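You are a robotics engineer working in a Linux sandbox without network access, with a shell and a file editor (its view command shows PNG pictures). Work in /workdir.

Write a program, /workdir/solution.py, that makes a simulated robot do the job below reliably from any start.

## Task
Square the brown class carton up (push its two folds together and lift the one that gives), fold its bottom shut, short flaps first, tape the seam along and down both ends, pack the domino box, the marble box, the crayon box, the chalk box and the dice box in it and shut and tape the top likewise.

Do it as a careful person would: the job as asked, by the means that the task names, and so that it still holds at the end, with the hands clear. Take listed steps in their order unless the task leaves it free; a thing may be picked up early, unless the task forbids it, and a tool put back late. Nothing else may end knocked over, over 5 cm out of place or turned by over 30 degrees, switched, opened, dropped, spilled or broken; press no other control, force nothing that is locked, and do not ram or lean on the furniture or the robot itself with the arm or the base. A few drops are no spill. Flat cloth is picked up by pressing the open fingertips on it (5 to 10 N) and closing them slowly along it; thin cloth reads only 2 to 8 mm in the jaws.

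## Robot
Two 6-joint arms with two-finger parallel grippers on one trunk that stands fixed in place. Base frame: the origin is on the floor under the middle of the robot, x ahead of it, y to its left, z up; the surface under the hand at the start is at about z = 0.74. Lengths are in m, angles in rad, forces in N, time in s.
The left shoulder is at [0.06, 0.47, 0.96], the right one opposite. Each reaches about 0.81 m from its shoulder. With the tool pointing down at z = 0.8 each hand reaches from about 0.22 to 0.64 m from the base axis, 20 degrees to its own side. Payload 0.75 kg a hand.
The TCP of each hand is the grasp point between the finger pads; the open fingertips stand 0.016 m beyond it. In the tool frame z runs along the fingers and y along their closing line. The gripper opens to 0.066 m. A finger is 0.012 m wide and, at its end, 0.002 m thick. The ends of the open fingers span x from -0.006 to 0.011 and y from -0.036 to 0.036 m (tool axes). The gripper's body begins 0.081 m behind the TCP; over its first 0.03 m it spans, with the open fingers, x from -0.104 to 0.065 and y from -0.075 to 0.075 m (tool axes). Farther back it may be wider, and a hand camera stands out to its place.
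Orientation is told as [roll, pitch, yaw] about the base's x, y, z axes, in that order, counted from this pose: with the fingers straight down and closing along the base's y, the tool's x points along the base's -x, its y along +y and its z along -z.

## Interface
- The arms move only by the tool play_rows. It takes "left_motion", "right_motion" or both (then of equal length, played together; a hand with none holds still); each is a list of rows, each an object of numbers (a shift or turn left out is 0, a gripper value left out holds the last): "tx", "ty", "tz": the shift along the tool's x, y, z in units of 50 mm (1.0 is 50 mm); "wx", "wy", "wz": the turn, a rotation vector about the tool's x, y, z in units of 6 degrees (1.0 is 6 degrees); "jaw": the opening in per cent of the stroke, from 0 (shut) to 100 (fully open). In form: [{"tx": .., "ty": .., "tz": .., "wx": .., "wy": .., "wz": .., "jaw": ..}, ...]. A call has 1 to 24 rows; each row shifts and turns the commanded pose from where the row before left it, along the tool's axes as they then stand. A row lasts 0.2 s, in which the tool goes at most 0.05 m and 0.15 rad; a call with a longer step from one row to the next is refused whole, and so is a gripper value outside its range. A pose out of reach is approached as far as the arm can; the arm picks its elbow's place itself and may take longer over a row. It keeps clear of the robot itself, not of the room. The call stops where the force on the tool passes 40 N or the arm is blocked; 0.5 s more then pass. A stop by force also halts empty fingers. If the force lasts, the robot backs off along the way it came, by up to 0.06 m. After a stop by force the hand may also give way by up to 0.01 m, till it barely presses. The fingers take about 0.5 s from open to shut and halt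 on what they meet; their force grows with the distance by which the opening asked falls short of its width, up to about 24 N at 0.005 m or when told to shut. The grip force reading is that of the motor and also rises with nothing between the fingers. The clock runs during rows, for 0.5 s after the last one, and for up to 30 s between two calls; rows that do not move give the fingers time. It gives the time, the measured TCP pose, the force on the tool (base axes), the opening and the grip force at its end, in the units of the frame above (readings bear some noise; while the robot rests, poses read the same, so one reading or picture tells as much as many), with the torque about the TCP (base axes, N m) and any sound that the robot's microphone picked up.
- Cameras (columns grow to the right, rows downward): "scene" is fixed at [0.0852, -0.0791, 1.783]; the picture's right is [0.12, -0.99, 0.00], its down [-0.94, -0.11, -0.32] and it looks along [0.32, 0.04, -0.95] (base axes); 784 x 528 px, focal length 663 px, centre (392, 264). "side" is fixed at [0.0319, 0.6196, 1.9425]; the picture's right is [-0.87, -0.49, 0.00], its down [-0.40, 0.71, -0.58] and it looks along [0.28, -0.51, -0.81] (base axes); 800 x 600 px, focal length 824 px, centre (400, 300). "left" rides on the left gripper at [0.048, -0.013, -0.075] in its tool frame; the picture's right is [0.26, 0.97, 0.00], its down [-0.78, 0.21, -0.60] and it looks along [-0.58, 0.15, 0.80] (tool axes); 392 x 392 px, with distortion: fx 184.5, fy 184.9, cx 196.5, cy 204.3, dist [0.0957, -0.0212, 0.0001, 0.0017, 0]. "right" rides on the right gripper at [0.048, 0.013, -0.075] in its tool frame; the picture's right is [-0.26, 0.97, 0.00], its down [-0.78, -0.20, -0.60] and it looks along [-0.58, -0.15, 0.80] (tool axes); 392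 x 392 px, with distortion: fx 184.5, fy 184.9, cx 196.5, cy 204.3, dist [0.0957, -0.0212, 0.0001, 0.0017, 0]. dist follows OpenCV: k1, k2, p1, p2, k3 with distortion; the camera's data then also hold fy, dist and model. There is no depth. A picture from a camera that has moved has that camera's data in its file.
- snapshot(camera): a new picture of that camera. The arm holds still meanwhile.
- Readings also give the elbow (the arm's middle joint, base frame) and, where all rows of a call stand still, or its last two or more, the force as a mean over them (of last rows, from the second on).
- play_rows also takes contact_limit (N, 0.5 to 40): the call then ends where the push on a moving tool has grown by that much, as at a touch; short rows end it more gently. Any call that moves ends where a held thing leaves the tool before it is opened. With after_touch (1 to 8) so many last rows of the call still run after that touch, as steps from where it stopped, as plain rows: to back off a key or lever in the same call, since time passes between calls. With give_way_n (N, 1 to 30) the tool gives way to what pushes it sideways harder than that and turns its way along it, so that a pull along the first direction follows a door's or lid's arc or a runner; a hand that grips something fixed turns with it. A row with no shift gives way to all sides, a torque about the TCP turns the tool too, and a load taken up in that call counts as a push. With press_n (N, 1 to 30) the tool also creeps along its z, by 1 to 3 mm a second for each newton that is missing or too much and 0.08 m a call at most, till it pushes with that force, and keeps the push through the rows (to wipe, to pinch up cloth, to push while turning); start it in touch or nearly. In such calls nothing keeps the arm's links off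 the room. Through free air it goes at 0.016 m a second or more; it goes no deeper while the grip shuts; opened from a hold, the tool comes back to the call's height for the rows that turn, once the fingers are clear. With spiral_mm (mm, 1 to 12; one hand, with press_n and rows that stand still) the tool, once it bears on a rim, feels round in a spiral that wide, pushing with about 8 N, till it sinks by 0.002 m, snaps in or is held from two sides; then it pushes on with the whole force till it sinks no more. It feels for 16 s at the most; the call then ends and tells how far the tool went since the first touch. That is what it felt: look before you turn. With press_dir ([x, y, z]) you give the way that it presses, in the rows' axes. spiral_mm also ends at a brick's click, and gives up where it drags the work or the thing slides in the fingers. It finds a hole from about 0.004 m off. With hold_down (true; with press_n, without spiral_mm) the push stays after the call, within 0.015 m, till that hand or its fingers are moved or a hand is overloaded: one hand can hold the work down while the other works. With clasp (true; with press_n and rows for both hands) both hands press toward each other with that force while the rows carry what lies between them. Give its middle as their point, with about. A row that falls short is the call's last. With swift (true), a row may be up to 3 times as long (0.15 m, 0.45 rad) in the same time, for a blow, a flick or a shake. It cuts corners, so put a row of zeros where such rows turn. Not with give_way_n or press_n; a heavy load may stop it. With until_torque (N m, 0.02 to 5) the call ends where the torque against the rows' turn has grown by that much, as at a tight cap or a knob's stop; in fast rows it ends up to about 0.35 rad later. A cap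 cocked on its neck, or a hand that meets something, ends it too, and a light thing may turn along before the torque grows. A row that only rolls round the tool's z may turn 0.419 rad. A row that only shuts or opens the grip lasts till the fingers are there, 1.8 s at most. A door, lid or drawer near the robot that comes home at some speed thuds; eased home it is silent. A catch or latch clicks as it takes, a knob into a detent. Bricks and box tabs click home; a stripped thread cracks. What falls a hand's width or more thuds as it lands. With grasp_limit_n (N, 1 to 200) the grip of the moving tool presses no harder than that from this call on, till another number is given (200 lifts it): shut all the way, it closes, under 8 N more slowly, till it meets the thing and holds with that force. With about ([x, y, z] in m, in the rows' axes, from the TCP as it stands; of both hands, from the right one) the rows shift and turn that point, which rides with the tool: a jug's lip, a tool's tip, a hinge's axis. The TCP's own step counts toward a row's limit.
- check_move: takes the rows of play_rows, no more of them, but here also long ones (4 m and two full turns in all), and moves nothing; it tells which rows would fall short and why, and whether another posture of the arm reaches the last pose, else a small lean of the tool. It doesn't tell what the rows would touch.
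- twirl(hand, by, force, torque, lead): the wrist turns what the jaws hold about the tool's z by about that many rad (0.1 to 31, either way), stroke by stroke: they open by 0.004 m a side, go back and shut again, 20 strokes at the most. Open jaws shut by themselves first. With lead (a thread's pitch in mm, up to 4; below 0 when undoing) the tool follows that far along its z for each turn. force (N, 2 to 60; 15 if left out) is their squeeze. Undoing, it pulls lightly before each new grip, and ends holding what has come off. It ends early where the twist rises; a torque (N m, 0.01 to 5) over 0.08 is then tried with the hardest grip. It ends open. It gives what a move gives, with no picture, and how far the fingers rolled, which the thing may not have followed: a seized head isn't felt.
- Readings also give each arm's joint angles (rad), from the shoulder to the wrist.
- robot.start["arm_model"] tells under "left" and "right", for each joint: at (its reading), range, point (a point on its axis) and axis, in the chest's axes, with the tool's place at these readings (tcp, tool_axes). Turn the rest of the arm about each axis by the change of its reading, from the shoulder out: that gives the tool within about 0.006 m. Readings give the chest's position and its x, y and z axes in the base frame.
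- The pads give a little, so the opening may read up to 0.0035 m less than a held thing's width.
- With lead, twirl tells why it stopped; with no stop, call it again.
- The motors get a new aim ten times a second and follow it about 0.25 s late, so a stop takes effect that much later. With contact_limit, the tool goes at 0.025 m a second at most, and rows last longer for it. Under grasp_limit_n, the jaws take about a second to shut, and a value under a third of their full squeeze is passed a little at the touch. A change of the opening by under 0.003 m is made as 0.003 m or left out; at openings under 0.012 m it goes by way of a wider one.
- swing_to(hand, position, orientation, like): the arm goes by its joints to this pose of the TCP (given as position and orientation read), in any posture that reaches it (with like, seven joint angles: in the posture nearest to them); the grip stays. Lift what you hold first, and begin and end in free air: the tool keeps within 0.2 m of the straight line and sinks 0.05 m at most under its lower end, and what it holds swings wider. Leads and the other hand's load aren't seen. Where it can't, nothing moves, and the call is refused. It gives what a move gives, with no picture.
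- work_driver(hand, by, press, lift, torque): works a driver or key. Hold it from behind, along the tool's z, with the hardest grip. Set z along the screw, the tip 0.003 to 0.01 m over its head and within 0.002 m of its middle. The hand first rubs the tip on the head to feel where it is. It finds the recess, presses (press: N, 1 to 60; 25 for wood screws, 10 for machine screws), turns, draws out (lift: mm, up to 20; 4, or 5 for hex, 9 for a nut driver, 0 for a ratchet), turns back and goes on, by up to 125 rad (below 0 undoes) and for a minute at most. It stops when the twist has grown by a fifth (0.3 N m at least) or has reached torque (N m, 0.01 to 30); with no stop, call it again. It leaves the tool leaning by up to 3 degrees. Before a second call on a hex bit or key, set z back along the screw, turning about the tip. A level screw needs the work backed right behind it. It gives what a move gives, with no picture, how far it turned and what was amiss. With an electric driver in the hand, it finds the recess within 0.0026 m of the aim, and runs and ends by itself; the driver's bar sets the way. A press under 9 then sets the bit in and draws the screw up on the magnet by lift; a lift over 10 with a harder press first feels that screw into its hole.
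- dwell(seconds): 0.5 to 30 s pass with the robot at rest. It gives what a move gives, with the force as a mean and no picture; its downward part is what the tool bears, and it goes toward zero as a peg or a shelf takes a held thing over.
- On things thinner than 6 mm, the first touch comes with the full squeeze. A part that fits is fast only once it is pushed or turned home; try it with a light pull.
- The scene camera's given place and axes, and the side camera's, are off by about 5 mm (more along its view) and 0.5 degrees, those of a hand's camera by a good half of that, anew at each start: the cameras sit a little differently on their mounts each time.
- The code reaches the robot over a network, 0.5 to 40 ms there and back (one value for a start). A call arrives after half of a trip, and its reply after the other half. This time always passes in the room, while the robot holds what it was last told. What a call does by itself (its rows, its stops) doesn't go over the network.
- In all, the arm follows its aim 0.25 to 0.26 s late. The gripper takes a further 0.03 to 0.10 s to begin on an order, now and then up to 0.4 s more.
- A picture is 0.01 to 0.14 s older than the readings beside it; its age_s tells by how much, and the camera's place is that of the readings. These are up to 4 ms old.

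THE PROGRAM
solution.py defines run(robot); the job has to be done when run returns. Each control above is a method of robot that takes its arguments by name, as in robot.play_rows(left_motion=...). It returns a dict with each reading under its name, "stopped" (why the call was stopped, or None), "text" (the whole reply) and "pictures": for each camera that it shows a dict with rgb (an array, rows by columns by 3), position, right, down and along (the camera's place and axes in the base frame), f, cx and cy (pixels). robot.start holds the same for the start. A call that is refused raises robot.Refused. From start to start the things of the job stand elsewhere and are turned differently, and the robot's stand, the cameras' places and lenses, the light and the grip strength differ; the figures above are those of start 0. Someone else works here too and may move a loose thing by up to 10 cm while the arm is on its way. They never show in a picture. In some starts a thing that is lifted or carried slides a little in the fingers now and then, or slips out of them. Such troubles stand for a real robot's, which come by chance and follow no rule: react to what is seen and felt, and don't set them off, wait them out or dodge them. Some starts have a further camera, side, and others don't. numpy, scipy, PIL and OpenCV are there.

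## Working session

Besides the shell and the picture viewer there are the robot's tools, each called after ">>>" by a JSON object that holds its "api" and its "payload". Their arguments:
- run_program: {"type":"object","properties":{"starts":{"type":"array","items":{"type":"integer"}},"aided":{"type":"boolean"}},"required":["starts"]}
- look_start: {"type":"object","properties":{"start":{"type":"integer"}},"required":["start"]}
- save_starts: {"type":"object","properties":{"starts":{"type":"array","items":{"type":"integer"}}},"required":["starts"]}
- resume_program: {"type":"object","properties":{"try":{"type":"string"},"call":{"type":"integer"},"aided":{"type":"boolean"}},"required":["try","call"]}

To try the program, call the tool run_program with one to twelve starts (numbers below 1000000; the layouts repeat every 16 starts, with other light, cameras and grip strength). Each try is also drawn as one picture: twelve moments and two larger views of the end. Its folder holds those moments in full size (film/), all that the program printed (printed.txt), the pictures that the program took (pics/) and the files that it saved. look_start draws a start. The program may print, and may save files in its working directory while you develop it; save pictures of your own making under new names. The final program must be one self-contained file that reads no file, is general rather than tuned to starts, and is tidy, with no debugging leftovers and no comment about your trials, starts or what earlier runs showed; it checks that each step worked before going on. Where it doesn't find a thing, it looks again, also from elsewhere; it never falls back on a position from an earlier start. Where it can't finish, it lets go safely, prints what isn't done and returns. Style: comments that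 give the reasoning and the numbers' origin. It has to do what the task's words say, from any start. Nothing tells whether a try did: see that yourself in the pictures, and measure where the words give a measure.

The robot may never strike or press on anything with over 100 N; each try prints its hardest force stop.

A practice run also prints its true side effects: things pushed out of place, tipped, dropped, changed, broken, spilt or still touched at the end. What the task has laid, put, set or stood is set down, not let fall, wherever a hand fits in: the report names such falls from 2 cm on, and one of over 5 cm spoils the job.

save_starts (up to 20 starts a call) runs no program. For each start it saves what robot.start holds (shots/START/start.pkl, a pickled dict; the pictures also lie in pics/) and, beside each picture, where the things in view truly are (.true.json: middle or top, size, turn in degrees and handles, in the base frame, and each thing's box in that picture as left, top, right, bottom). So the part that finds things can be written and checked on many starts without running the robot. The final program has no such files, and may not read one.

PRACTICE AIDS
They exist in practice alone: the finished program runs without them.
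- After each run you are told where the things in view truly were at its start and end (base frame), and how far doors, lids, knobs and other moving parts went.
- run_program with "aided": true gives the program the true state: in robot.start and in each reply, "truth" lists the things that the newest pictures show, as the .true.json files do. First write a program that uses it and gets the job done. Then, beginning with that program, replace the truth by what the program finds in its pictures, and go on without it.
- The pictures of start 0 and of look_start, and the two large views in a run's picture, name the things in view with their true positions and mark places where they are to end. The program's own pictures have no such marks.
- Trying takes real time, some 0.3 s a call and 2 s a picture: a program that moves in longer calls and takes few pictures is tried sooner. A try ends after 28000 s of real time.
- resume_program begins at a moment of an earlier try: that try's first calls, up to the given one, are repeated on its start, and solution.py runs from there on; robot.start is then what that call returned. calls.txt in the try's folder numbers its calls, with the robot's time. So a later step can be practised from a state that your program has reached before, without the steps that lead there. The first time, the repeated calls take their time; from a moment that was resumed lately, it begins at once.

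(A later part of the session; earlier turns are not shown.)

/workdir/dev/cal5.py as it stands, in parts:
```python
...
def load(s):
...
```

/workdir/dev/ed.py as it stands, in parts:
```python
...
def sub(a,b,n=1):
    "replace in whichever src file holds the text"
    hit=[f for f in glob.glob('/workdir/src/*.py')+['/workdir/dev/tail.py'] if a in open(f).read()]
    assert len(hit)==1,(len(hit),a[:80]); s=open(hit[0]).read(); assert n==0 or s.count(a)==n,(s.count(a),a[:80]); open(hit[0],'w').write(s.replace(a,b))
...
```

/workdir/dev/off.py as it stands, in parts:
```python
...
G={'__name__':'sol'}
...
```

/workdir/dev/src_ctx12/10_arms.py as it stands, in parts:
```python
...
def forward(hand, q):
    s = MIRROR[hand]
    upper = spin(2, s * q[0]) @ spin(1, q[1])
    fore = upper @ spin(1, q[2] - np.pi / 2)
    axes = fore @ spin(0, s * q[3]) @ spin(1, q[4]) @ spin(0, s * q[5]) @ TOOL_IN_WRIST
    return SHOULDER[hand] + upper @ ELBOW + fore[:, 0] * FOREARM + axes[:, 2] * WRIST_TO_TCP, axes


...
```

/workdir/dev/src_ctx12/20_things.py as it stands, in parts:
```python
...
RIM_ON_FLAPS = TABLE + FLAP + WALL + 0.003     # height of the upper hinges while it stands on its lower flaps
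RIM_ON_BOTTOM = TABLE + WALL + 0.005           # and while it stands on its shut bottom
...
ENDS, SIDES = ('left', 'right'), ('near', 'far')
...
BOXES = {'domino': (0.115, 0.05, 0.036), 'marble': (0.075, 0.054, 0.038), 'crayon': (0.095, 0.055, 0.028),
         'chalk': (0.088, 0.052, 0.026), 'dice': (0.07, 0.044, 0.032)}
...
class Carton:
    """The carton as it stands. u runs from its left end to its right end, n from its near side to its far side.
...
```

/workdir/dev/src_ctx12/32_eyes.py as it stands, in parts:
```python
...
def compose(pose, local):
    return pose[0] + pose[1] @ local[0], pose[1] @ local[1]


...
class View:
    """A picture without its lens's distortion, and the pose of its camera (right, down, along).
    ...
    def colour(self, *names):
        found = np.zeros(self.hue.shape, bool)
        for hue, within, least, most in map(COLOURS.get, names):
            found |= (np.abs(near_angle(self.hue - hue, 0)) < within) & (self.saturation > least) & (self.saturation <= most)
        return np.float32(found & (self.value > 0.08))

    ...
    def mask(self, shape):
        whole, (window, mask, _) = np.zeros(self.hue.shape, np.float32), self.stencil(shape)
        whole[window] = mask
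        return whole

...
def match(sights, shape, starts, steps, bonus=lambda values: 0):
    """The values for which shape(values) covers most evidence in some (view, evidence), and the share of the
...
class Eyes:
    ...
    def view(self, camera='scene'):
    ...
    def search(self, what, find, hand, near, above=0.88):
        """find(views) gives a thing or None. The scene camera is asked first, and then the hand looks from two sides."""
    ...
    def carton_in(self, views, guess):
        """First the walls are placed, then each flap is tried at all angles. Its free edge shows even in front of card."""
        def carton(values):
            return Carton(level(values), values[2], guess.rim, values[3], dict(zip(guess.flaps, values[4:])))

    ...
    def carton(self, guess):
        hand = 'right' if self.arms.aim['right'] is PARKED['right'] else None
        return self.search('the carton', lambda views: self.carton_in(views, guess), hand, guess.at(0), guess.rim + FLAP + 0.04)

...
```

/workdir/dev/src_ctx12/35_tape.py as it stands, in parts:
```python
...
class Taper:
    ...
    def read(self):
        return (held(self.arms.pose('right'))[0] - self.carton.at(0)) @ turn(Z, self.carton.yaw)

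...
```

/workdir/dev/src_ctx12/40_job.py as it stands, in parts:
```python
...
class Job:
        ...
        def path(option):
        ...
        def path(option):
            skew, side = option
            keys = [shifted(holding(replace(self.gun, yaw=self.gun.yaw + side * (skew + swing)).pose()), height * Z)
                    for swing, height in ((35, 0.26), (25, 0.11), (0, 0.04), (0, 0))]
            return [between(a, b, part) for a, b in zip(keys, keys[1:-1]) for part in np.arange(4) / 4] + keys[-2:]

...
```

View /workdir/runs/098_start0/film.png

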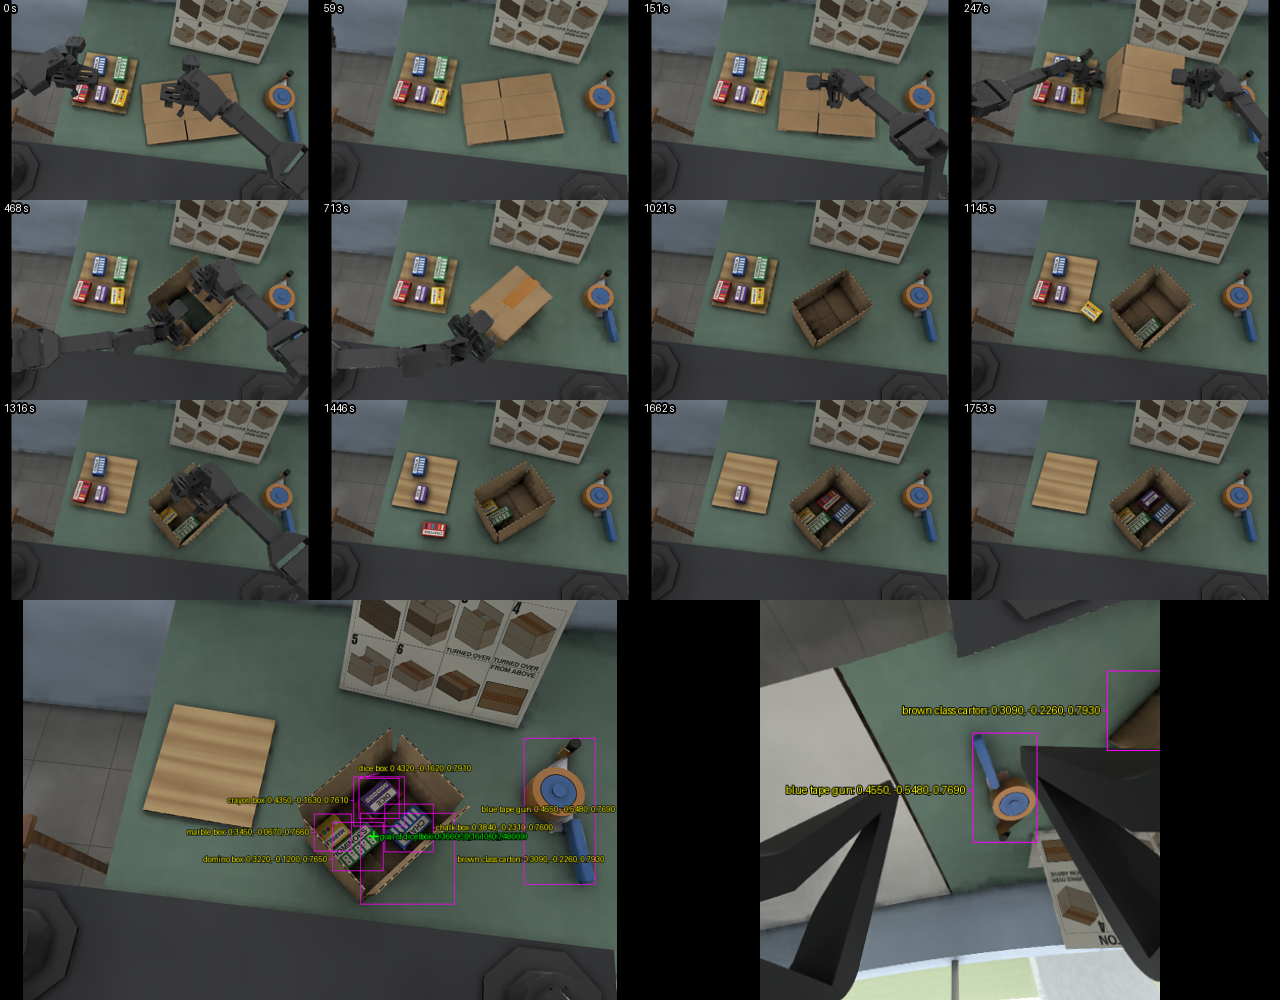

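```bash
cd /workdir; awk '($1>=673 && $1<=692) || ($1>=851 && $1<=872)' runs/098_start0/log.txt | cut -c1-200; awk '$1>=597 && $1<=665' runs/098_start0/log.txt | grep -v "    ~" | cut -c1-170
```

```text
673     ~ l t=1067.0 at [0.545 0.147 0.781] miss [ 1 -1  0] rot [0 0 0] bias [ 2  1 -5] F [-2  2  0] w 0.0659 q [ 0.7  0.8  1.3 -0.4  0.7 -2.2]
673 at box [ 0.001 -0.001 -0.   ] [-1.6  1.6  0. ]
674     ~ l t=1068.4 at [0.546 0.146 0.781] miss [0 0 0] rot [0 0 0] bias [ 2  1 -5] F [-2  1  3] w 0.0496 q [ 0.7  0.8  1.3 -0.4  0.7 -2.2]
675     ~ l t=1069.8 at [0.544 0.15  0.837] miss [ 2 -4 24] rot [-1 -2  0] bias [ 2  1 -5] F [ 1  0 -4] w 0.0496 q [ 0.7  0.7  1.3 -0.3  0.9 -2.3]
678     ~ l t=1085.3 at [0.298 0.121 0.836] miss [ 0 -1  6] rot [-1 -1  0] bias [0 0 0] F [ 2 -2 -3] w 0.0496 q [0.8 0.4 1.9 0.6 0.8 1.5]
679     ~ l t=1086.5 at [0.299 0.118 0.798] miss [-1  3 -6] rot [0 0 0] bias [0 0 0] F [ 0  0 -1] w 0.0496 q [0.8 0.5 1.9 0.7 0.7 1.3]
680     ~ l t=1087.4 at [0.298 0.12  0.791] miss [0 1 0] rot [0 0 0] bias [-1  2 -5] F [ 0  0 -1] w 0.0496 q [0.8 0.5 1.9 0.7 0.7 1.3]
681     ~ l t=1088.5 at [0.299 0.12  0.771] miss [ 0  1 -3] rot [0 0 0] bias [-1  2 -5] F [-1  2  3] w 0.0496 q [0.8 0.5 1.9 0.7 0.7 1.3]
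682     ~ l t=1089.3 at [0.298 0.12  0.771] miss [1 0 0] rot [0 0 0] bias [0 0 0] F [ 0  0 -2] w 0.0496 q [0.8 0.5 1.9 0.7 0.7 1.3]
683     ~ l t=1090.2 at [0.298 0.12  0.771] miss [1 0 0] rot [0 0 0] bias [0 0 0] F [ 0  0 -1] w 0.0655 q [0.8 0.5 1.9 0.7 0.7 1.3]
684     ~ l t=1091.3 at [0.31  0.136 0.813] miss [-1  3  3] rot [0 0 0] bias [0 0 0] F [ 2 -2 -1] w 0.0655 q [0.7 0.4 1.9 0.6 0.8 1.3]
685     ~ l t=1092.5 at [0.307 0.138 0.89 ] miss [2 1 7] rot [-1 -1  0] bias [0 0 0] F [ 0  0 -1] w 0.0655 q [0.7 0.3 1.9 0.5 1.  1.5]
686     ~ l t=1097.0 at [0.218 0.549 1.12 ] miss [2 1 0] rot [1 1 0] bias [0 0 0] F [2 0 1] w 0.0655 q [-0.5 -0.6  1.9  0.   1.8 -0.5]
688     ~ r t=1106.8 at [0.271 0.073 1.02 ] miss [ 5  3 -1] rot [0 0 0] bias [0 0 0] F [-1 -5 -1] w 0.0655 q [ 1.2  0.7  0.7 -0.   1.5 -3. ]
689     ~ r t=1108.8 at [0.28  0.096 0.847] miss [ 3 -1 -7] rot [0 0 0] bias [0 0 0] F [0 0 1] w 0.0655 q [ 1.2  0.8  1.  -0.1  1.  -3. ]
690     ~ r t=1109.5 at [0.283 0.094 0.838] miss [0 1 1] rot [ 0  0 -1] bias [ 3 -1 -6] F [-1 -1  0] w 0.0655 q [ 1.2  0.8  1.  -0.   1.  -3. ]
691 box domino [ 0.3    0.117 61.   ] 0.323
692     ~ r t=1110.5 at [0.292 0.101 0.798] miss [1 4 5] rot [1 0 0] bias [ 3 -1 -6] F [-2 -4  1] w 0.0655 q [ 1.2  1.   0.9 -0.   1.  -3. ]
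851     ~ r t=1384.6 at [ 0.411 -0.182  0.987] miss [ 0 -1  2] rot [0 0 0] bias [ 1 -2  6] F [3 3 0] w 0.0543 q [ 0.8  0.3  1.4 -0.3  1.4 -1.6]
852     ~ r t=1387.0 at [ 0.418 -0.177  0.897] miss [  1  -3 -12] rot [-1  1  0] bias [ 1 -2  6] F [1 0 0] w 0.0543 q [ 0.8  0.4  1.6 -0.3  1.1 -1.4]
852 stow [ 0.001 -0.003 -0.012] [0.8 0.5 0.1]
853     ~ r t=1388.3 at [ 0.435 -0.174  0.861] miss [ -1   0 -12] rot [0 0 0] bias [ 2 -4  6] F [1 0 0] w 0.0543 q [ 0.8  0.4  1.7 -0.4  0.8 -1.4]
853 stow [-0.001  0.    -0.012] [ 1.4  0.5 -0.4]
853 SNAG pack the crayon box the crayon box has met something on its way in stow:2000 < pack:2022
854 == snag t=1388 C(0.377,-0.155 y-41.0 c88 Lnan R-0 N-10 F-10) r miss [ -1   0 -12] F [1 0 0] w 0.0543
855     ~ r t=1390.7 at [ 0.433 -0.174  1.018] miss [ 2  0 12] rot [ 1 -2  0] bias [0 0 0] F [-1  0 -2] w 0.0543 q [ 0.8  0.3  1.4 -0.3  1.3 -1.6]
857   !! the right forearm leant on something, up to 7 N
857     ~ r t=1399.9 at [0.268 0.135 0.846] miss [ 14  -5 -12] rot [ 0  1 -2] bias [0 0 0] F [-1 -5  3] w 0.0543 q [1.2 1.  0.6 0.1 1.2 2.7]
858   !! the right forearm leant on something, up to 9 N
858     ~ r t=1401.0 at [0.268 0.137 0.795] miss [ 15  -7 -11] rot [ 0  0 -2] bias [0 0 0] F [ 0  1 -1] w 0.0545 q [1.2 1.1 0.7 0.1 1.1 2.7]
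859     ~ r t=1402.0 at [0.278 0.132 0.788] miss [ 4 -1 -4] rot [0 0 0] bias [12 -5 -9] F [-4 -4  8] w 0.0543 q [1.2 1.1 0.7 0.1 1.1 2.7]
860     ~ r t=1402.7 at [0.281 0.134 0.787] miss [ 2 -4 -3] rot [-1  0  0] bias [ 15  -6 -12] F [-2 -3  8] w 0.0543 q [1.2 1.1 0.7 0.1 1.1 2.7]
861     ~ r t=1403.8 at [0.285 0.134 0.766] miss [-2 -3 -4] rot [-1  0  0] bias [ 15  -6 -12] F [-1 -1  9] w 0.0545 q [1.2 1.1 0.7 0.1 1.1 2.7]
862     ~ r t=1405.0 at [0.284 0.133 0.764] miss [0 1 1] rot [0 0 0] bias [0 0 0] F [ 0 -1  1] w 0.0543 q [1.2 1.1 0.7 0.1 1.1 2.7]
863     ~ r t=1405.9 at [0.282 0.132 0.764] miss [3 2 2] rot [1 0 0] bias [0 0 0] F [-1 -2  0] w 0.0659 q [1.2 1.1 0.7 0.1 1.1 2.7]
864     ~ r t=1407.0 at [0.282 0.117 0.8  ] miss [ 2  2 14] rot [1 0 0] bias [0 0 0] F [ 3  6 -1] w 0.0659 q [1.2 1.  0.8 0.1 1.1 2.7]
865   !! heard: thud
865     ~ r t=1408.7 at [0.274 0.1   0.956] miss [ 3  0 17] rot [ 2 -1 -1] bias [0 0 0] F [ 0  0 -1] w 0.0659 q [1.2 0.8 0.6 0.1 1.4 2.7]
866     ~ r t=1409.7 at [0.272 0.101 0.958] miss [ 2  0 -1] rot [0 0 0] bias [0 0 0] F [0 0 0] w 0.0659 q [1.2 0.8 0.6 0.1 1.4 2.7]
867     ~ r t=1410.4 at [0.271 0.101 0.958] miss [ 3 -1 -1] rot [0 0 0] bias [0 0 0] F [0 0 1] w 0.0659 q [1.2 0.8 0.6 0.1 1.5 2.7]
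868     ~ r t=1411.9 at [0.261 0.076 1.005] miss [ 3 -2 12] rot [ 1 -1 -1] bias [0 0 0] F [ 0  0 -1] w 0.0659 q [1.2 0.7 0.6 0.1 1.6 2.7]
869     ~ r t=1413.0 at [0.247 0.043 1.057] miss [ 0 -4  7] rot [1 0 0] bias [0 0 0] F [3 4 2] w 0.0659 q [1.2 0.6 0.7 0.1 1.6 2.7]
871     ~ l t=1420.7 at [0.216 0.548 1.118] miss [4 2 2] rot [1 0 0] bias [0 0 0] F [0 1 1] w 0.0659 q [-0.5 -0.6  1.9  0.   1.8 -0.5]
871     ~ r t=1420.7 at [ 0.226 -0.623  1.119] miss [-6  3  1] rot [-2  0  0] bias [0 0 0] F [ 2 -2  1] w 0.0659 q [-0.8 -0.4  1.8  0.   1.8 -0.8]
872 fit C(0.352,-0.202 y-85.2 c90 L-3 R-2 N8 F-12) 0.833 0.042
872 fetch C(0.380,-0.170 y-45.0 c90 L-3 R-2 N8 F-12) 0.031
597 #### step 7 turn the carton over t=938
597 stroke 0.028 K([-1. -1.] p62 g20 c-1) K([1. 1.] p62 g20 c-1) C(0.385,-0.165 y-120.0 c90 L90 R90 N90 F90)
603    carry -0.008 0.006 1.517 -4.841 [ 0.001  0.    -0.   ] [-0.001  0.001 -0.   ]
604    carry -0.002 0.005 2.123 -5.762 [ 0.003  0.002 -0.002] [-0.001  0.001 -0.002]
605    carry 0.004 0.000 3.437 -6.253 [ 0.009  0.002 -0.001] [-0.005  0.005 -0.001]
606    carry 0.004 -0.001 -0.224 -6.915 [0.013 0.003 0.011] [-0.005  0.003 -0.001]
607    carry 0.003 0.001 0.400 -5.516 [ 0.004 -0.004  0.009] [-0.005  0.003 -0.002]
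608    carry 0.004 0.002 0.649 -2.325 [ 0.002 -0.007  0.007] [-0.003 -0.    -0.003]
609    carry 0.005 0.001 2.482 -2.986 [ 0.    -0.008 -0.   ] [-0.004  0.002 -0.003]
610    carry 0.006 0.001 5.555 -2.531 [ 0.001 -0.007 -0.012] [-0.002  0.005 -0.002]
611    carry 0.006 0.001 5.581 -3.616 [-0.003 -0.009 -0.008] [-0.003  0.004 -0.002]
612    carry -0.000 0.006 -1.819 1.657 [ 0.001 -0.004  0.001] [ 0.001 -0.002 -0.001]
616 fit C(0.391,-0.165 y-120.9 c90 L90 R90 N90 F90) 0.966 0.038
616 over 0.011
621    carry -0.008 0.013 0.988 -0.540 [ 0.    -0.001  0.002] [-0.    -0.    -0.001]
622    carry 0.002 0.010 5.264 -3.355 [-0.003 -0.003  0.001] [-0.001  0.004  0.001]
623    carry 0.012 0.001 13.253 -11.734 [-0.008 -0.01   0.002] [-0.004  0.013  0.002]
624    carry 0.012 0.002 5.748 -6.801 [-0.008 -0.012  0.016] [-0.003  0.011  0.006]
625    carry 0.013 0.001 5.274 -5.116 [-0.003 -0.012  0.011] [0.002 0.012 0.004]
626    carry 0.013 -0.000 5.060 -8.891 [-0.003 -0.01  -0.003] [0.    0.016 0.005]
627    carry 0.013 -0.001 5.343 -8.601 [-0.003 -0.01  -0.003] [-0.004  0.018  0.003]
628    carry 0.013 -0.000 4.459 -5.680 [-0.002 -0.013 -0.004] [-0.004  0.013 -0.004]
629    carry 0.012 0.001 6.769 -6.090 [ 0.003 -0.013 -0.013] [-0.002  0.011 -0.003]
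630    carry 0.013 0.002 8.324 -8.199 [ 0.004 -0.01  -0.009] [-0.     0.012 -0.008]
631    carry 0.014 0.001 8.932 -7.180 [ 0.007 -0.01  -0.   ] [-0.     0.013 -0.   ]
632    carry 0.014 0.001 7.724 -6.678 [ 0.008 -0.008  0.002] [-0.003  0.015 -0.002]
633    carry 0.015 0.001 7.542 -6.518 [ 0.006 -0.006  0.003] [-0.003  0.016  0.   ]
634    carry 0.016 0.000 5.414 -6.784 [ 0.002 -0.007  0.013] [-0.004  0.018  0.009]
635    carry 0.016 0.000 6.090 -7.072 [-0.001 -0.007  0.007] [-0.006  0.018 -0.   ]
636    carry 0.016 -0.000 5.846 -7.014 [-0.002 -0.007 -0.001] [-0.004  0.019 -0.001]
637    carry 0.016 -0.000 11.175 -7.070 [ 0.001 -0.012 -0.006] [ 0.001  0.015 -0.01 ]
638    carry 0.016 -0.000 10.811 -10.213 [-0.    -0.012 -0.001] [-0.001  0.015 -0.003]
639    carry 0.015 0.000 10.156 -9.839 [-0.002 -0.009 -0.007] [-0.003  0.016 -0.002]
640    carry 0.016 0.001 18.184 -11.444 [-0.    -0.008 -0.009] [-0.003  0.017 -0.004]
641    carry 0.016 -0.000 13.144 -10.064 [-0.001 -0.007 -0.006] [-0.003  0.019 -0.001]
642    carry 0.003 0.013 -0.307 -0.249 [ 0.01  -0.001  0.011] [0.011 0.    0.003]
646 fit C(0.376,-0.164 y-51.4 c90 L1 R-2 N2 F2) 0.953 0.007
646 #### step 8 pack the domino box t=1021
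651 bench C(0.375,-0.165 y-42.0 c90 L0 R0 N0 F0) 0.034
656 == spread t=1038 C(0.368,-0.163 y-40.5 c88 L1 R-0 N-27 F-29) l miss [ 7  6 -6] F [ 0 -4 -1] w 0.0032 r miss [-1 -2  0] F [1 2 4] w 0.0029
665 fit C(0.375,-0.164 y-42.4 c90 L1 R-2 N-11 F-13) 0.965 0.011
665 bench C(0.375,-0.165 y-42.0 c90 L0 R0 N0 F0) 0.034
665 room 0.034 0.008
665 box domino [ 0.554  0.145 -0.5  ] 0.214
665 box marble [0.424 0.14  5.   ] 0.292
665 box crayon [  0.434   0.299 174.5  ] 0.457
665 box chalk [0.562 0.247 2.   ] 0.381
665 box dice [  0.43    0.213 177.5  ] 0.385
665 hand over domino (-1 25 -1 0) 0.043 [0.295 0.115 0.776] 60 0.021
```

```bash
cd /workdir; cat dev/off.py dev/ed.py; grep -n "def " src/32_eyes.py; sed -n '/def carton_in/,/def gun_in/p' src/32_eyes.py
```

```text
import numpy as np, glob, json, itertools, time
np.set_printoptions(precision=3, suppress=True, linewidth=200)
G={'__name__':'sol'}
exec(''.join(open(f).read() for f in sorted(glob.glob('/workdir/src/*.py'))),G); G['note']=lambda *a:None; globals().update({k:v for k,v in G.items() if not k.startswith('__')})
Job.note=staticmethod(lambda *a:None)
LAY=json.load(open('/workdir/dev/layouts.json'))
def job(s):
    j=object.__new__(Job); L=LAY[str(s)]; j.things=dict(BOUNDS)
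    j.things.update({n:Block(np.array([*L[n][:2],0.749+z[2]]),L[n][2],*z) for n,z in BOXES.items()})
    j.things['board']=Block(np.array([*L['board'][:2],0.749]),L['board'][2],*BOARD)
    j.gun=Gun(np.array([*L['gun'][:2],0.769]),L['gun'][2]); j.things.update(j.gun.blocks()); return j
import glob
def sub(a,b,n=1):
    "replace in whichever src file holds the text"
    hit=[f for f in glob.glob('/workdir/src/*.py')+['/workdir/dev/tail.py'] if a in open(f).read()]
    assert len(hit)==1,(len(hit),a[:80]); s=open(hit[0]).read(); assert n==0 or s.count(a)==n,(s.count(a),a[:80]); open(hit[0],'w').write(s.replace(a,b))
def swap(start,end,new):
    "replace from the text start up to (not including) the text end"
    hit=[f for f in glob.glob('/workdir/src/*.py')+['/workdir/dev/tail.py'] if start in open(f).read()]
    assert len(hit)==1,(len(hit),start); s=open(hit[0]).read(); assert s.count(start)==1,start; i=s.index(start); j=s.index(end,i+1) if end else len(s); open(hit[0],'w').write(s[:i]+new+s[j:])
10:def moved(pose, change):
15:def compose(pose, local):
19:def climb(score, start, steps, halvings=5):
37:    def __init__(self, picture, pose, gains=None):
45:    def balance(self, rgb):
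52:    def colour(self, *names):
58:    def white(self):
61:    def pixels(self, points, pose=None):
66:    def point(self, pixel, z):
70:    def stencil(self, shape):
80:    def mask(self, shape):
85:    def cover(self, evidence, shape):
91:    def edges(self):
96:    def trace(self, line):
101:    def misfit(self, evidence, shape):
107:    def blobs(self, colour, z):
112:    def rim(self, shape):
120:    def beyond(self, pixels, shape, pose):
132:def match(sights, shape, starts, steps, bonus=lambda values: 0):
135:    def score(values):
149:def finger_corners(views, mount):
162:def calibrate(blank, scene, shots, mounts):
170:    def unpack(values):
175:    def cameras(values):
180:    def misses(values):
196:def viewpoints(hand, target, count, above=0.88):
220:    def __init__(self, arms, things):
225:    def view(self, camera='scene'):
238:    def tour(self, hand, postures):
248:    def search(self, what, find, hand, near, above=0.88):
258:    def calibrate(self):
275:    def blank(self):
276:        def find(views):
285:    def card(self, view):
291:    def fits(self, views, thing, share):
296:    def tube_in(self, views, guess):
297:        def tube(values):
304:    def tube(self, guess):
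307:    def carton_in(self, views, guess):
309:        def carton(values):
312:        def bonus(values):
331:    def carton(self, guess):
336:    def gun_in(views, near=None):
340:        def gun(values):
350:    def gun(self):
354:    def box_in(views, name, floor, where, near=None):
358:        def box(values):
369:    def board_in(views, boxes, blank):
371:        def board(values):
381:    def goods(self, blank):
382:        def find(views):
    def carton_in(self, views, guess):
        """First the walls are placed, then each flap is tried at all angles. Its free edge shows even in front of card."""
        def carton(values):
            return Carton(level(values), values[2], guess.rim, values[3], dict(zip(guess.flaps, values[4:])))

        def bonus(values):
            """In pixels; a flap that is 20 degrees from where it is expected costs about two rows of them."""
            tried = carton(values)
            return sum(4 * view.trace(tried.edge(wall, FLAP)) for view in views for wall in tried.flaps) - 12 * np.abs(values[4:] - flaps).sum()

        sights, flaps = [(view, self.card(view)) for view in views], np.array(list(guess.flaps.values()), float)
        starts = [(*guess.middle[:2] + (x, y), guess.yaw + yaw, guess.corner) for x in SEARCH for y in SEARCH for yaw in range(-75, 76, 25)]
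        values, _ = match(sights, lambda v: carton([*v, *flaps]).shape(), starts, (0.015, 0.015, 6, 8))
        values, picks = np.append(values, flaps), np.eye(8)[4:]
        for _ in range(2):
            starts = [values + pick * (angle - values @ pick) for pick in picks for angle in range(-40, 111, 10)]
            values, share = match(sights, lambda v: carton(v).shape(), [values] + starts, (0.004, 0.004, 2, 3, 6, 6, 6, 6), bonus)
        if max(values[6:]) > 75 or guess.rim == RIM_ON_BOTTOM:
            # A long flap that is down, above or below, keeps the corners square, and with less left open the fit is closer.
            flaps = np.where((values[4:] > 75) & (max(values[6:]) > 75), 90, values[4:])
            place, share = match(sights, lambda v: carton([*v, 90, *flaps]).shape(), [values[:3]], (0.004, 0.004, 2))
            values = [*place, 90, *flaps]
        return self.fits(views, carton(values), share)

    def carton(self, guess):
        hand = 'right' if self.arms.aim['right'] is PARKED['right'] else None
        return self.search('the carton', lambda views: self.carton_in(views, guess), hand, guess.at(0), guess.rim + FLAP + 0.04)

    @staticmethod
    def gun_in(views, near=None):
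```

```bash
cd /workdir; sed -n '1,147p;218,303p;350,368p' src/32_eyes.py | grep -v '^$'
```

```text
# ---------------------------------------------------------------- seeing
# Hue, its tolerance, and the least and most saturation, once a camera's cast is taken out by the table's colour.
COLOURS = {'table': (147, 45, 0.1, 0.42), 'card': (35, 18, 0.25, 0.75), 'domino': (138, 22, 0.42, 1), 'marble': (48, 9, 0.62, 1),
           'crayon': (0, 14, 0.5, 1), 'chalk': (218, 14, 0.38, 1), 'dice': (266, 18, 0.33, 1)}
TABLE_RGB = np.float32([0.81, 1, 0.895])
def moved(pose, change):
    """A pose after a shift and a turn (a rotation vector), both in its own axes."""
    return pose[0] + pose[1] @ change[:3], pose[1] @ Rotation.from_rotvec(change[3:]).as_matrix()
def compose(pose, local):
    return pose[0] + pose[1] @ local[0], pose[1] @ local[1]
def climb(score, start, steps, halvings=5):
    """Step each value either way for as long as that pays, then halve the steps."""
    best, most = np.array(start, float), score(start)
    for scale in 0.5 ** np.arange(halvings):
        before = -np.inf
        while most > before:
            before, origin = most, best
            for move in [*np.diag(steps) * scale, *np.diag(steps) * -scale, None]:
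                tried = best + (best - origin if move is None else move)      # at last, on along a ridge
                if (found := score(tried)) > most:
                    best, most = tried, found
    return best, most
class View:
    """A picture without its lens's distortion, and the pose of its camera (right, down, along).
    A shape is a list of convex solids, each given by its corners."""
    def __init__(self, picture, pose, gains=None):
        self.pose, self.size = pose, picture['rgb'].shape[1::-1]
        self.lens = np.array([[picture['f'], 0, picture['cx'] - 0.5], [0, picture.get('fy', picture['f']), picture['cy'] - 0.5], [0, 0, 1]])
        rgb = cv2.undistort(np.float32(picture['rgb']) / 255, self.lens, np.float64(picture.get('dist', [0] * 5)))
        self.gains = self.balance(rgb) if gains is None else gains
        self.rgb = cv2.GaussianBlur(rgb, (0, 0), 0.7) * self.gains
        self.hue, self.saturation, self.value = cv2.split(cv2.cvtColor(self.rgb, cv2.COLOR_RGB2HSV))
    def balance(self, rgb):
        """The gains for red, green and blue that give the table its usual colour."""
        window, mask, _ = self.stencil([cuboid(np.array([0.42, -0.15, TABLE]), 0, (0.4, 0.9, 0))])
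        seen = rgb[window][mask > 0]
        table = np.median(seen[(seen[:, 1] > 1.06 * seen[:, 0]) & (seen[:, 1] > 0.9 * seen[:, 2]) & (seen[:, 1] > 0.2)], axis=0)
        return TABLE_RGB * table[1] / table
    def colour(self, *names):
        found = np.zeros(self.hue.shape, bool)
        for hue, within, least, most in map(COLOURS.get, names):
            found |= (np.abs(near_angle(self.hue - hue, 0)) < within) & (self.saturation > least) & (self.saturation <= most)
        return np.float32(found & (self.value > 0.08))
    def white(self):
        return np.float32((self.saturation < 0.2) & (self.value > 0.5)) * (1 - self.colour('table'))
    def pixels(self, points, pose=None):
        position, axes = pose or self.pose
        seen = (points - position) @ axes @ self.lens.T
        return seen[..., :2] / np.maximum(seen[..., 2:], 0.01)
    def point(self, pixel, z):
        ray = self.pose[1] @ np.linalg.solve(self.lens, (*pixel, 1))
        return self.pose[0] + ray * (z - self.pose[0][2]) / ray[2]
    def stencil(self, shape):
        """The shape's outline, filled in: the part of the picture that holds it, its mask there, and its whole area."""
        solids = [np.clip(self.pixels(solid), -300, 1100) for solid in shape]
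        low, high = np.int32(np.vstack(solids).min(axis=0)) - 1, np.int32(np.vstack(solids).max(axis=0)) + 2
        mask = np.zeros((high - low)[::-1], np.uint8)
        for solid in solids:
            cv2.fillConvexPoly(mask, cv2.convexHull(np.int32(16 * (solid - low))), 1, shift=4)
        (left, top), (right, bottom) = np.clip([low, high], 0, self.size)
        return np.s_[top:bottom, left:right], mask[top - low[1]:, left - low[0]:][:bottom - top, :right - left], cv2.countNonZero(mask)
    def mask(self, shape):
        whole, (window, mask, _) = np.zeros(self.hue.shape, np.float32), self.stencil(shape)
        whole[window] = mask
        return whole
    def cover(self, evidence, shape):
        """The sum of the evidence within the shape's outline, and the area of that."""
        window, mask, area = self.stencil(shape)
        return float((evidence[window] * mask).sum()), area
    @cached_property
    def edges(self):
        """Where the brightness changes, from 0 to 1."""
        shade = np.log(self.value + 0.05)
        return cv2.GaussianBlur(np.hypot(*np.gradient(shade)).clip(0, 0.1) / 0.1, (0, 0), 1.2)
    def trace(self, line):
        """How many pixels of edge there are along a line."""
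        pixels = np.float32(np.linspace(*self.pixels(line), 30))[None]
        return cv2.remap(self.edges, pixels, None, cv2.INTER_LINEAR).mean() * np.linalg.norm(pixels[0, 0] - pixels[0, -1])
    def misfit(self, evidence, shape):
        """What speaks against the shape within its outline and for it just outside, as a share of its area."""
        inside = self.mask(shape)
        around = cv2.dilate(inside, np.ones((31, 31))) - inside
        return ((evidence < 0) * inside + (evidence > 0) * around).sum() / max(inside.sum(), 1)
    def blobs(self, colour, z):
        """Where the larger patches of a colour are, if they are at this height."""
        _, _, stats, middles = cv2.connectedComponentsWithStats(np.uint8(cv2.dilate(self.colour(colour), np.ones((3, 3)))))
        return [self.point(middle, z) for middle, area in zip(middles[1:], stats[1:, cv2.CC_STAT_AREA]) if area > 60]
    def rim(self, shape):
        """Pixels at which card borders on the table, of those patches of card that lie mostly in the shape."""
        count, labels = cv2.connectedComponents(cv2.morphologyEx(np.uint8(self.colour('card')), cv2.MORPH_OPEN, np.ones((3, 3))))
        inside = np.bincount(labels.ravel(), self.mask(shape).ravel()) / np.bincount(labels.ravel())
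        card = np.uint8((inside > 0.4)[labels] & (labels > 0))
        table = cv2.dilate(cv2.erode(self.colour('table'), np.ones((3, 3))), np.ones((9, 9)))
        return np.argwhere((card - cv2.erode(card, np.ones((3, 3)))) * table)[:, ::-1]
    def beyond(self, pixels, shape, pose):
        """How far these pixels lie outside the shape's outline, seen from this pose."""
        distances = []
        for solid in shape:
            corners = self.pixels(solid, pose)
            corners = corners[cv2.convexHull(np.float32(corners), returnPoints=False)[:, 0]]
            sides = np.roll(corners, -1, axis=0) - corners
            normals = sides[:, ::-1] * (1, -1) / np.linalg.norm(sides, axis=1)[:, None]
            distances.append(((pixels[:, None] - corners) * normals).sum(axis=2).max(axis=1))
        return np.min(distances, axis=0)
def match(sights, shape, starts, steps, bonus=lambda values: 0):
    """The values for which shape(values) covers most evidence in some (view, evidence), and the share of the
    outline that the best of those views speaks for."""
    def score(values):
        solids = shape(values)
        return sum(view.cover(evidence, solids)[0] for view, evidence in sights) + bonus(values)
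    ends = [climb(score, start, steps, 2) for start in sorted(starts, key=score, reverse=True)[:3]]
    if not ends:
        return None, 0.0
    best, _ = climb(score, max(ends, key=lambda end: end[1])[0], np.divide(steps, 2), 4)
    return best, max(np.divide(*view.cover(evidence >= 1, shape(best))) for view, evidence in sights)
FINGER_CORNERS = np.array([(0.0095, -FINGER, TIP), (0.0095, FINGER, TIP)])      # the ones that a hand's camera sees best
    neither for nor against a thing, so that it may be partly hidden."""
    def __init__(self, arms, things):
        self.arms, self.things = arms, things
        self.fixed, self.mounts, self.gains = None, {}, {}       # the scene camera's pose, the hand cameras', and their balance
        self.latest = None, None
    def view(self, camera='scene'):
        if camera == 'scene' and self.latest[0] is self.arms.reply:
            return self.latest[1]       # nothing has been done since
        picture = self.arms.call('snapshot', camera=camera)['pictures'][camera]
        pose = np.array(picture['position']), frame(np.array(picture['along']), np.array(picture['right']))
        if camera in HANDS:
            position, axes = self.arms.read_pose(camera)
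            mount = self.mounts.setdefault(camera, ((pose[0] - position) @ axes, axes.T @ pose[1]))
            pose = compose(self.arms.pose(camera), mount)
        view = View(picture, self.fixed if self.fixed and camera == 'scene' else pose, self.gains.get(camera))
        self.gains[camera], self.latest = view.gains, (self.arms.reply if camera == 'scene' else None, view)
        return view
    def tour(self, hand, postures):
        """Views from these postures, the nearest first, with the joints as they were."""
        postures, shots = list(postures), []
        while postures:
            postures.sort(key=lambda q: np.abs(q - self.arms.joints(hand)).max())
            self.arms.travel({hand: forward(hand, postures.pop(0))}, {hand: 100})
            shots.append((self.view(hand), self.arms.joints(hand)))
        self.arms.travel({hand: PARKED[hand]})
        return shots
    def search(self, what, find, hand, near, above=0.88):
        """find(views) gives a thing or None. The scene camera is asked first, and then the hand looks from two sides."""
        views = [self.view()]
        found = find(views)
        if found is None and hand:
            found = find(views + [view for view, _ in self.tour(hand, viewpoints(hand, near, 3, above))])
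        if found is None:
            raise Snag(f'{what} is not to be seen')
        return found
    def calibrate(self):
        """The joints' readings are off by up to 7 degrees, which puts the tape gun's roller 3 cm from where it is read.
        The offsets do not change, and eight views of the flat carton from each hand give them to about 0.3 degrees."""
        for _ in range(3):
            blank = self.blank()
            shots = {hand: self.tour(hand, viewpoints(hand, blank.at(WIDTH / 2), 8)) for hand in HANDS}
            if np.linalg.norm(self.blank().footprint() - blank.footprint(), axis=1).max() > 0.008:
                continue        # it has been moved meanwhile
            blank, fixed, offsets, mounts, miss = calibrate(blank, self.view(), shots, self.mounts)
            note('calibrated', blank, miss, *[np.degrees(offsets[hand]) for hand in HANDS], *[mounts[hand][0] * 1000 for hand in HANDS])
            if miss < 1:
                self.fixed, self.mounts, self.latest = fixed, mounts, (None, None)
                for hand in HANDS:
                    self.arms.offsets[hand] += offsets[hand]
                return
        raise Snag('the cameras and the arms do not agree')
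    def blank(self):
        def find(views):
            starts = itertools.product(np.arange(0.28, 0.58, 0.05), np.arange(-0.4, 0.05, 0.05), range(-130, -49, 16))
            values, share = match([(view, view.colour('card') - view.colour('table')) for view in views],
                                  lambda v: Blank(level(v), v[2]).shape(), starts, (0.02, 0.02, 6))
            note('blank', values, share)
            return Blank(level(values), values[2]) if share > 0.8 else None
        return self.search('the flat carton', find, 'right', np.array([0.42, -0.25, TABLE]))
    def card(self, view):
        """The evidence for the carton. The board and the reel are brown too, and count for nothing."""
        brown = [solid for name in ('board', 'reel') if name in self.things for solid in self.things[name].shape()]
        card = view.colour('card')
        return card * (1 - view.mask(brown) if brown else 1) - np.maximum(view.colour('table'), 0.5 * (1 - card) * (view.value > 0.42))
    def fits(self, views, thing, share):
        misfit = min(view.misfit(self.card(view), thing.shape()) for view in views)
        note('fit', thing, share, misfit)
        return thing if share > 0.45 and misfit < 0.1 else None
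    def tube_in(self, views, guess):
        def tube(values):
            return Blank(level(values), values[2], max(values[3], 1))
        starts = [(*guess.middle[:2] + (x, y), guess.yaw + yaw, corner) for x in SEARCH for y in SEARCH for yaw in (-20, 0, 20) for corner in (5, 45)]
        values, share = match([(view, self.card(view)) for view in views], lambda v: tube(v).shape(), starts, (0.015, 0.015, 6, 8))
        return self.fits(views, tube(values), share)
    def gun(self):
        return self.search('the tape gun', self.gun_in, 'right', np.array([0.45, -0.56, TABLE]))
    @staticmethod
    def box_in(views, name, floor, where, near=None):
        """The box whose foot is at the height floor(place), at a place that where(place) allows. Its label is white."""
        size = BOXES[name]
        def box(values):
            return Block(level(values) + Z * (floor(level(values)) + size[2]), values[2], *size)
        spots = [spot for view in views for spot in view.blobs(name, near.top[2] if near else TABLE + size[2]) if where(spot)]
        starts = [(*spot[:2], yaw) for spot in spots for yaw in range(0, 180, 20)] + ([(*near.top[:2], near.yaw)] if near else [])
        sights = [(view, view.colour(name) + 0.4 * view.white() - 0.6 * view.colour('card', 'table')) for view in views]
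        values, share = match(sights, lambda v: box(v).shape(), starts, (0.008, 0.008, 8))
        note('box', name, values, share)
        return box(values) if share > 0.1 else None
    @staticmethod
```

```bash
cd /workdir; ls dev/*.py | tr '\n' ' '; grep -h -E "^[0-9]+ (fit C|      truth C|#### )" runs/096_start3/log.txt | cut -c1-130 | head -60; ls runs/096_start3/shots | grep scene | tr '\n' ' '
```

```text
dev/bot.py dev/build.py dev/cal0.py dev/cal1.py dev/cal2.py dev/cal3.py dev/cal4.py dev/cal5.py dev/cal6.py dev/cal7.py dev/cal8.py dev/cam.py dev/clasp1.py dev/clasp2.py dev/clasp3.py dev/clasp4.py dev/col0.py dev/col1.py dev/core.py dev/ct1.py dev/data1.py dev/dry.py dev/dry2.py dev/ed.py dev/endr.py dev/exp.py dev/gun.py dev/gun0.py dev/gun1.py dev/gunlooks.py dev/kin.py dev/kq.py dev/lk.py dev/mont.py dev/near1.py dev/off.py dev/ov1.py dev/pack1.py dev/pack2.py dev/park_test.py dev/pk.py dev/st.py dev/sur1.py dev/t1.py dev/t2.py dev/t3.py dev/t4.py dev/t5.py dev/tail.py dev/vis0.py dev/vs.py 0 #### step 0 look round t=0
45 #### step 1 square the carton up t=98
180 #### step 2 stand the carton up t=295
200 fit C(0.404,-0.185 y-56.1 c62 L2 R-3 N-1 F0) 0.803 0.016
200 #### step 3 pull the carton square t=326
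214 fit C(0.404,-0.160 y-46.4 c56 L2 R-4 N-1 F0) 0.865 0.023
243 fit C(0.377,-0.164 y-42.0 c90 L1 R-6 N-13 F-9) 0.877 0.019
243 #### step 4 shut the bottom and tape one half of it t=420
261 fit C(0.376,-0.167 y-43.2 c88 L68 R74 N-13 F-9) 0.960 0.014
303 fit C(0.356,-0.214 y-32.1 c90 L90 R90 N-15 F90) 0.852 0.008
303       truth C(0.351,-0.215 y-32.8 c90 L85 R85 N-10 F29) err [5. 1.] 0.7
328 fit C(0.380,-0.235 y31.0 c90 L90 R90 N90 F90) 0.714 0.032
328       truth C(0.375,-0.233 y30.0 c88 L89 R88 N53 F28) err [ 5. -2.] 1.0
404 fit C(0.454,-0.341 y-16.0 c90 L90 R90 N7 F90) 0.827 0.169
404       truth C(0.433,-0.350 y-29.4 c91 L85 Rnan N39 F24) err [21.  9.] 13.4
0002_scene.jpg 0044_scene.jpg 0045_scene.jpg 0059_scene.jpg 0073_scene.jpg 0125_scene.jpg 0126_scene.jpg 0128_scene.jpg 0180_scene.jpg 0200_scene.jpg 0214_scene.jpg 0225_scene.jpg 0234_scene.jpg 0243_scene.jpg 0255_scene.jpg 0261_scene.jpg 0279_scene.jpg 0303_scene.jpg 0328_scene.jpg 0390_scene.jpg 0404_scene.jpg 
```

```bash
cd /workdir; cat > dev/vt.py <<'E'
# offline check of carton_in on saved shots: guess = the logged fit (with the long flaps as given), result against the truth
import sys,re,pickle,cv2; sys.path.insert(0,'/workdir/dev')
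from off import *
def load_state(run):
    class U(pickle.Unpickler):
        def persistent_load(s,p): o=object.__new__(G[p[0]]); vars(o).update(p[1]); return o
    fs=sorted(glob.glob(f'/workdir/runs/{run}/state/*.pkl'),key=lambda f:int(f.split('/')[-1][:-4]))
    return U(open(fs[min(1,len(fs)-1)],'rb')).load()
def view_of(run,call,d,cam='scene'):
    k=pickle.load(open(f'/workdir/runs/{run}/shots/{call:04d}.pkl','rb')); p=dict(k['picture'],rgb=cv2.imread(f'/workdir/runs/{run}/shots/{call:04d}_{cam}.jpg')[...,::-1])
    if cam=='scene': return View(p,d['eyes']['fixed'],d['eyes']['gains']['scene']),k
    return View(p,compose(forward(cam,k['joints'][cam]),d['eyes']['mounts'][cam]),d['eyes']['gains'][cam]),k
def eyes_of(d):
    e=object.__new__(Eyes); vars(e).update(d['eyes']); e.things=d['job']['things'][1]; return e
PAT=r'C\(([-\d.]+),([-\d.]+) y([-\d.]+) c(\d+) L(\S+) R(\S+) N(\S+) F(\S+)\)'
def parse(l,rim):
    v=list(map(float,re.search(PAT,l).groups())); return Carton(np.array([v[0],v[1],0]),v[2],rim,v[3],dict(zip(ENDS+SIDES,v[4:])))
def show(c): return c and 'C(%.3f,%.3f y%.1f c%.0f %s)'%(*c.middle[:2],c.yaw,c.corner,' '.join('%s%.0f'%(k[0].upper(),v) for k,v in c.flaps.items()))
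def fits_of(run):
    L=open(f'/workdir/runs/{run}/log.txt').read().split('\n'); step=0
    for l,n in zip(L,L[1:]):
        if '#### step' in l: step=int(l.split()[3])
        if re.match(r'\d+ fit C',l):
            c=parse(l,RIM_ON_FLAPS); 
            if step>7 or step==7 and c.flaps['far']<50: c.rim=RIM_ON_BOTTOM
            yield int(l.split()[0]),c,(parse(n,c.rim) if 'truth C' in n else None)
if __name__=='__main__':
    for run in sys.argv[1:]:
        d=load_state(run); e=eyes_of(d)
        for call,c,t in fits_of(run):
            try: v,k=view_of(run,call,d)
            except Exception: continue
            G['note']=lambda *a:M.append(a[2:]); M=[]
            got=e.carton_in([v],c)
            if not got or max(abs(got.flaps[w]-c.flaps[w]) for w in c.flaps)>8 or M[-1][1]>0.06: print(run,call,show(c),'->',show(got),np.round(M[-1],3),'true',show(t))
E
python3 - <<'E'
import sys; sys.path.insert(0,'/workdir/dev')
from ed import *
sub('''            """In pixels; a flap that is 20 degrees from where it is expected costs about two rows of them."""
''','''            """In pixels; a flap that is not where it is expected costs up to one row of them."""
''')
sub("- 12 * np.abs(values[4:] - flaps).sum()","- 12 * np.abs(values[4:] - flaps).clip(0, 10).sum()")
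sub('''        """The evidence for the carton. The board and the reel are brown too, and count for nothing."""
''','''        """The evidence for the carton. The board and the reel are brown too, and count for nothing, as do the boxes."""
''')
sub('''        card = view.colour('card')
        return card * (1 - view.mask(brown) if brown else 1) - np.maximum(view.colour('table'), 0.5 * (1 - card) * (view.value > 0.42))''',
'''        card, boxes = view.colour('card'), cv2.dilate(cv2.erode(view.colour(*BOXES), np.ones((2, 2))), np.ones((21, 21)))
        other = 0.5 * (1 - card) * (1 - boxes) * (view.value > 0.42)
        return card * (1 - view.mask(brown) if brown else 1) - np.maximum(view.colour('table'), other)''')
E
time python3 dev/vt.py 096_start3 096_start2 096_start1 098_start0 096_start12 096_start0
```

```text
096_start3 303 C(0.356,-0.214 y-32.1 c90 L90 R90 N-15 F90) -> C(0.356,-0.214 y-32.2 c90 L-19 R90 N-15 F90) [0.848 0.009] true C(0.351,-0.215 y-32.8 c90 L85 R85 N-10 F29)
096_start3 328 C(0.380,-0.235 y31.0 c90 L90 R90 N90 F90) -> C(0.380,-0.235 y29.5 c90 L90 R90 N90 F37) [0.716 0.019] true C(0.375,-0.233 y30.0 c88 L89 R88 N53 F28)
096_start3 404 C(0.454,-0.341 y-16.0 c90 L90 R90 N7 F90) -> None [0.821 0.128] true C(0.433,-0.350 y-29.4 c91 L85 Rnan N39 F24)
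096_start2 111 C(0.398,-0.171 y-61.9 c55 L1 R-0 N1 F-6) -> C(0.397,-0.170 y-61.8 c55 L1 R-1 N1 F-6) [0.851 0.069] true None
096_start2 125 C(0.406,-0.147 y-45.6 c50 L1 R-2 N0 F-5) -> C(0.406,-0.146 y-45.5 c50 L1 R-2 N0 F-4) [0.812 0.072] true None
096_start2 154 C(0.376,-0.162 y-42.2 c90 L1 R-5 N-11 F-12) -> C(0.376,-0.162 y-42.2 c90 L1 R-5 N-11 F-12) [0.964 0.07 ] true None
096_start2 276 C(0.394,-0.156 y-35.9 c90 L90 R90 N90 F90) -> C(0.394,-0.156 y-36.4 c90 L-22 R90 N90 F90) [0.692 0.03 ] true C(0.389,-0.155 y-36.3 c90 L90 R90 N85 F86)
096_start1 236 C(0.378,-0.174 y-40.8 c90 L90 R90 N-16 F90) -> C(0.377,-0.174 y-40.9 c90 L90 R90 N-15 F69) [0.863 0.024] true C(0.376,-0.176 y-41.3 c91 L90 R90 N-11 F90)
096_start1 260 C(0.391,-0.161 y-37.9 c90 L90 R90 N90 F90) -> C(0.393,-0.162 y-38.9 c90 L3 R90 N90 F90) [0.91  0.056] true C(0.394,-0.158 y-39.3 c91 L90 R90 N90 F90)
096_start1 379 C(0.389,-0.157 y-38.4 c90 L90 R90 N90 F90) -> C(0.390,-0.156 y-38.3 c90 L0 R10 N90 F90) [0.962 0.04 ] true None
098_start0 616 C(0.391,-0.165 y-120.9 c90 L90 R90 N90 F90) -> C(0.389,-0.164 y-120.9 c90 L12 R90 N66 F90) [0.961 0.024] true None
096_start12 283 C(0.392,-0.171 y-37.5 c90 L90 R90 N90 F90) -> C(0.393,-0.171 y-37.6 c90 L90 R29 N90 F90) [0.735 0.026] true C(0.390,-0.167 y-39.2 c90 L90 R90 N90 F90)
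096_start12 522 C(0.387,-0.168 y-36.4 c90 L90 R90 N90 F90) -> C(0.386,-0.167 y-36.8 c90 L90 R27 N90 F90) [0.961 0.025] true None
096_start12 655 C(0.387,-0.168 y-37.4 c90 L90 R90 N90 F90) -> C(0.385,-0.166 y-36.6 c90 L90 R28 N90 F90) [0.962 0.029] true None
096_start12 675 C(0.387,-0.159 y50.2 c90 L90 R90 N90 F90) -> C(0.387,-0.158 y49.6 c90 L90 R90 N30 F90) [0.98  0.014] true None
096_start12 694 C(0.385,-0.171 y132.8 c90 L90 R90 N90 F90) -> C(0.383,-0.171 y132.4 c90 L29 R90 N90 F90) [0.989 0.016] true None
096_start12 824 C(0.383,-0.170 y-47.9 c90 L90 R90 N90 F90) -> C(0.382,-0.170 y-48.0 c90 L90 R29 N90 F90) [0.987 0.02 ] true None
096_start12 844 C(0.390,-0.163 y-121.8 c90 L90 R90 N90 F90) -> C(0.390,-0.163 y-121.4 c90 L90 R19 N90 F29) [0.97  0.028] true None
096_start0 285 C(0.370,-0.178 y-41.8 c90 L90 R90 N-13 F90) -> C(0.372,-0.178 y-42.2 c90 L73 R90 N-13 F90) [0.923 0.033] true C(0.363,-0.177 y-41.8 c92 L90 R90 N-11 F90)
096_start0 616 C(0.388,-0.164 y-120.8 c90 L90 R90 N90 F90) -> C(0.388,-0.163 y-121.8 c90 L12 R90 N65 F90) [0.965 0.021] true None
real	1m12.782s
user	1m12.788s
sys	0m0.280s
```

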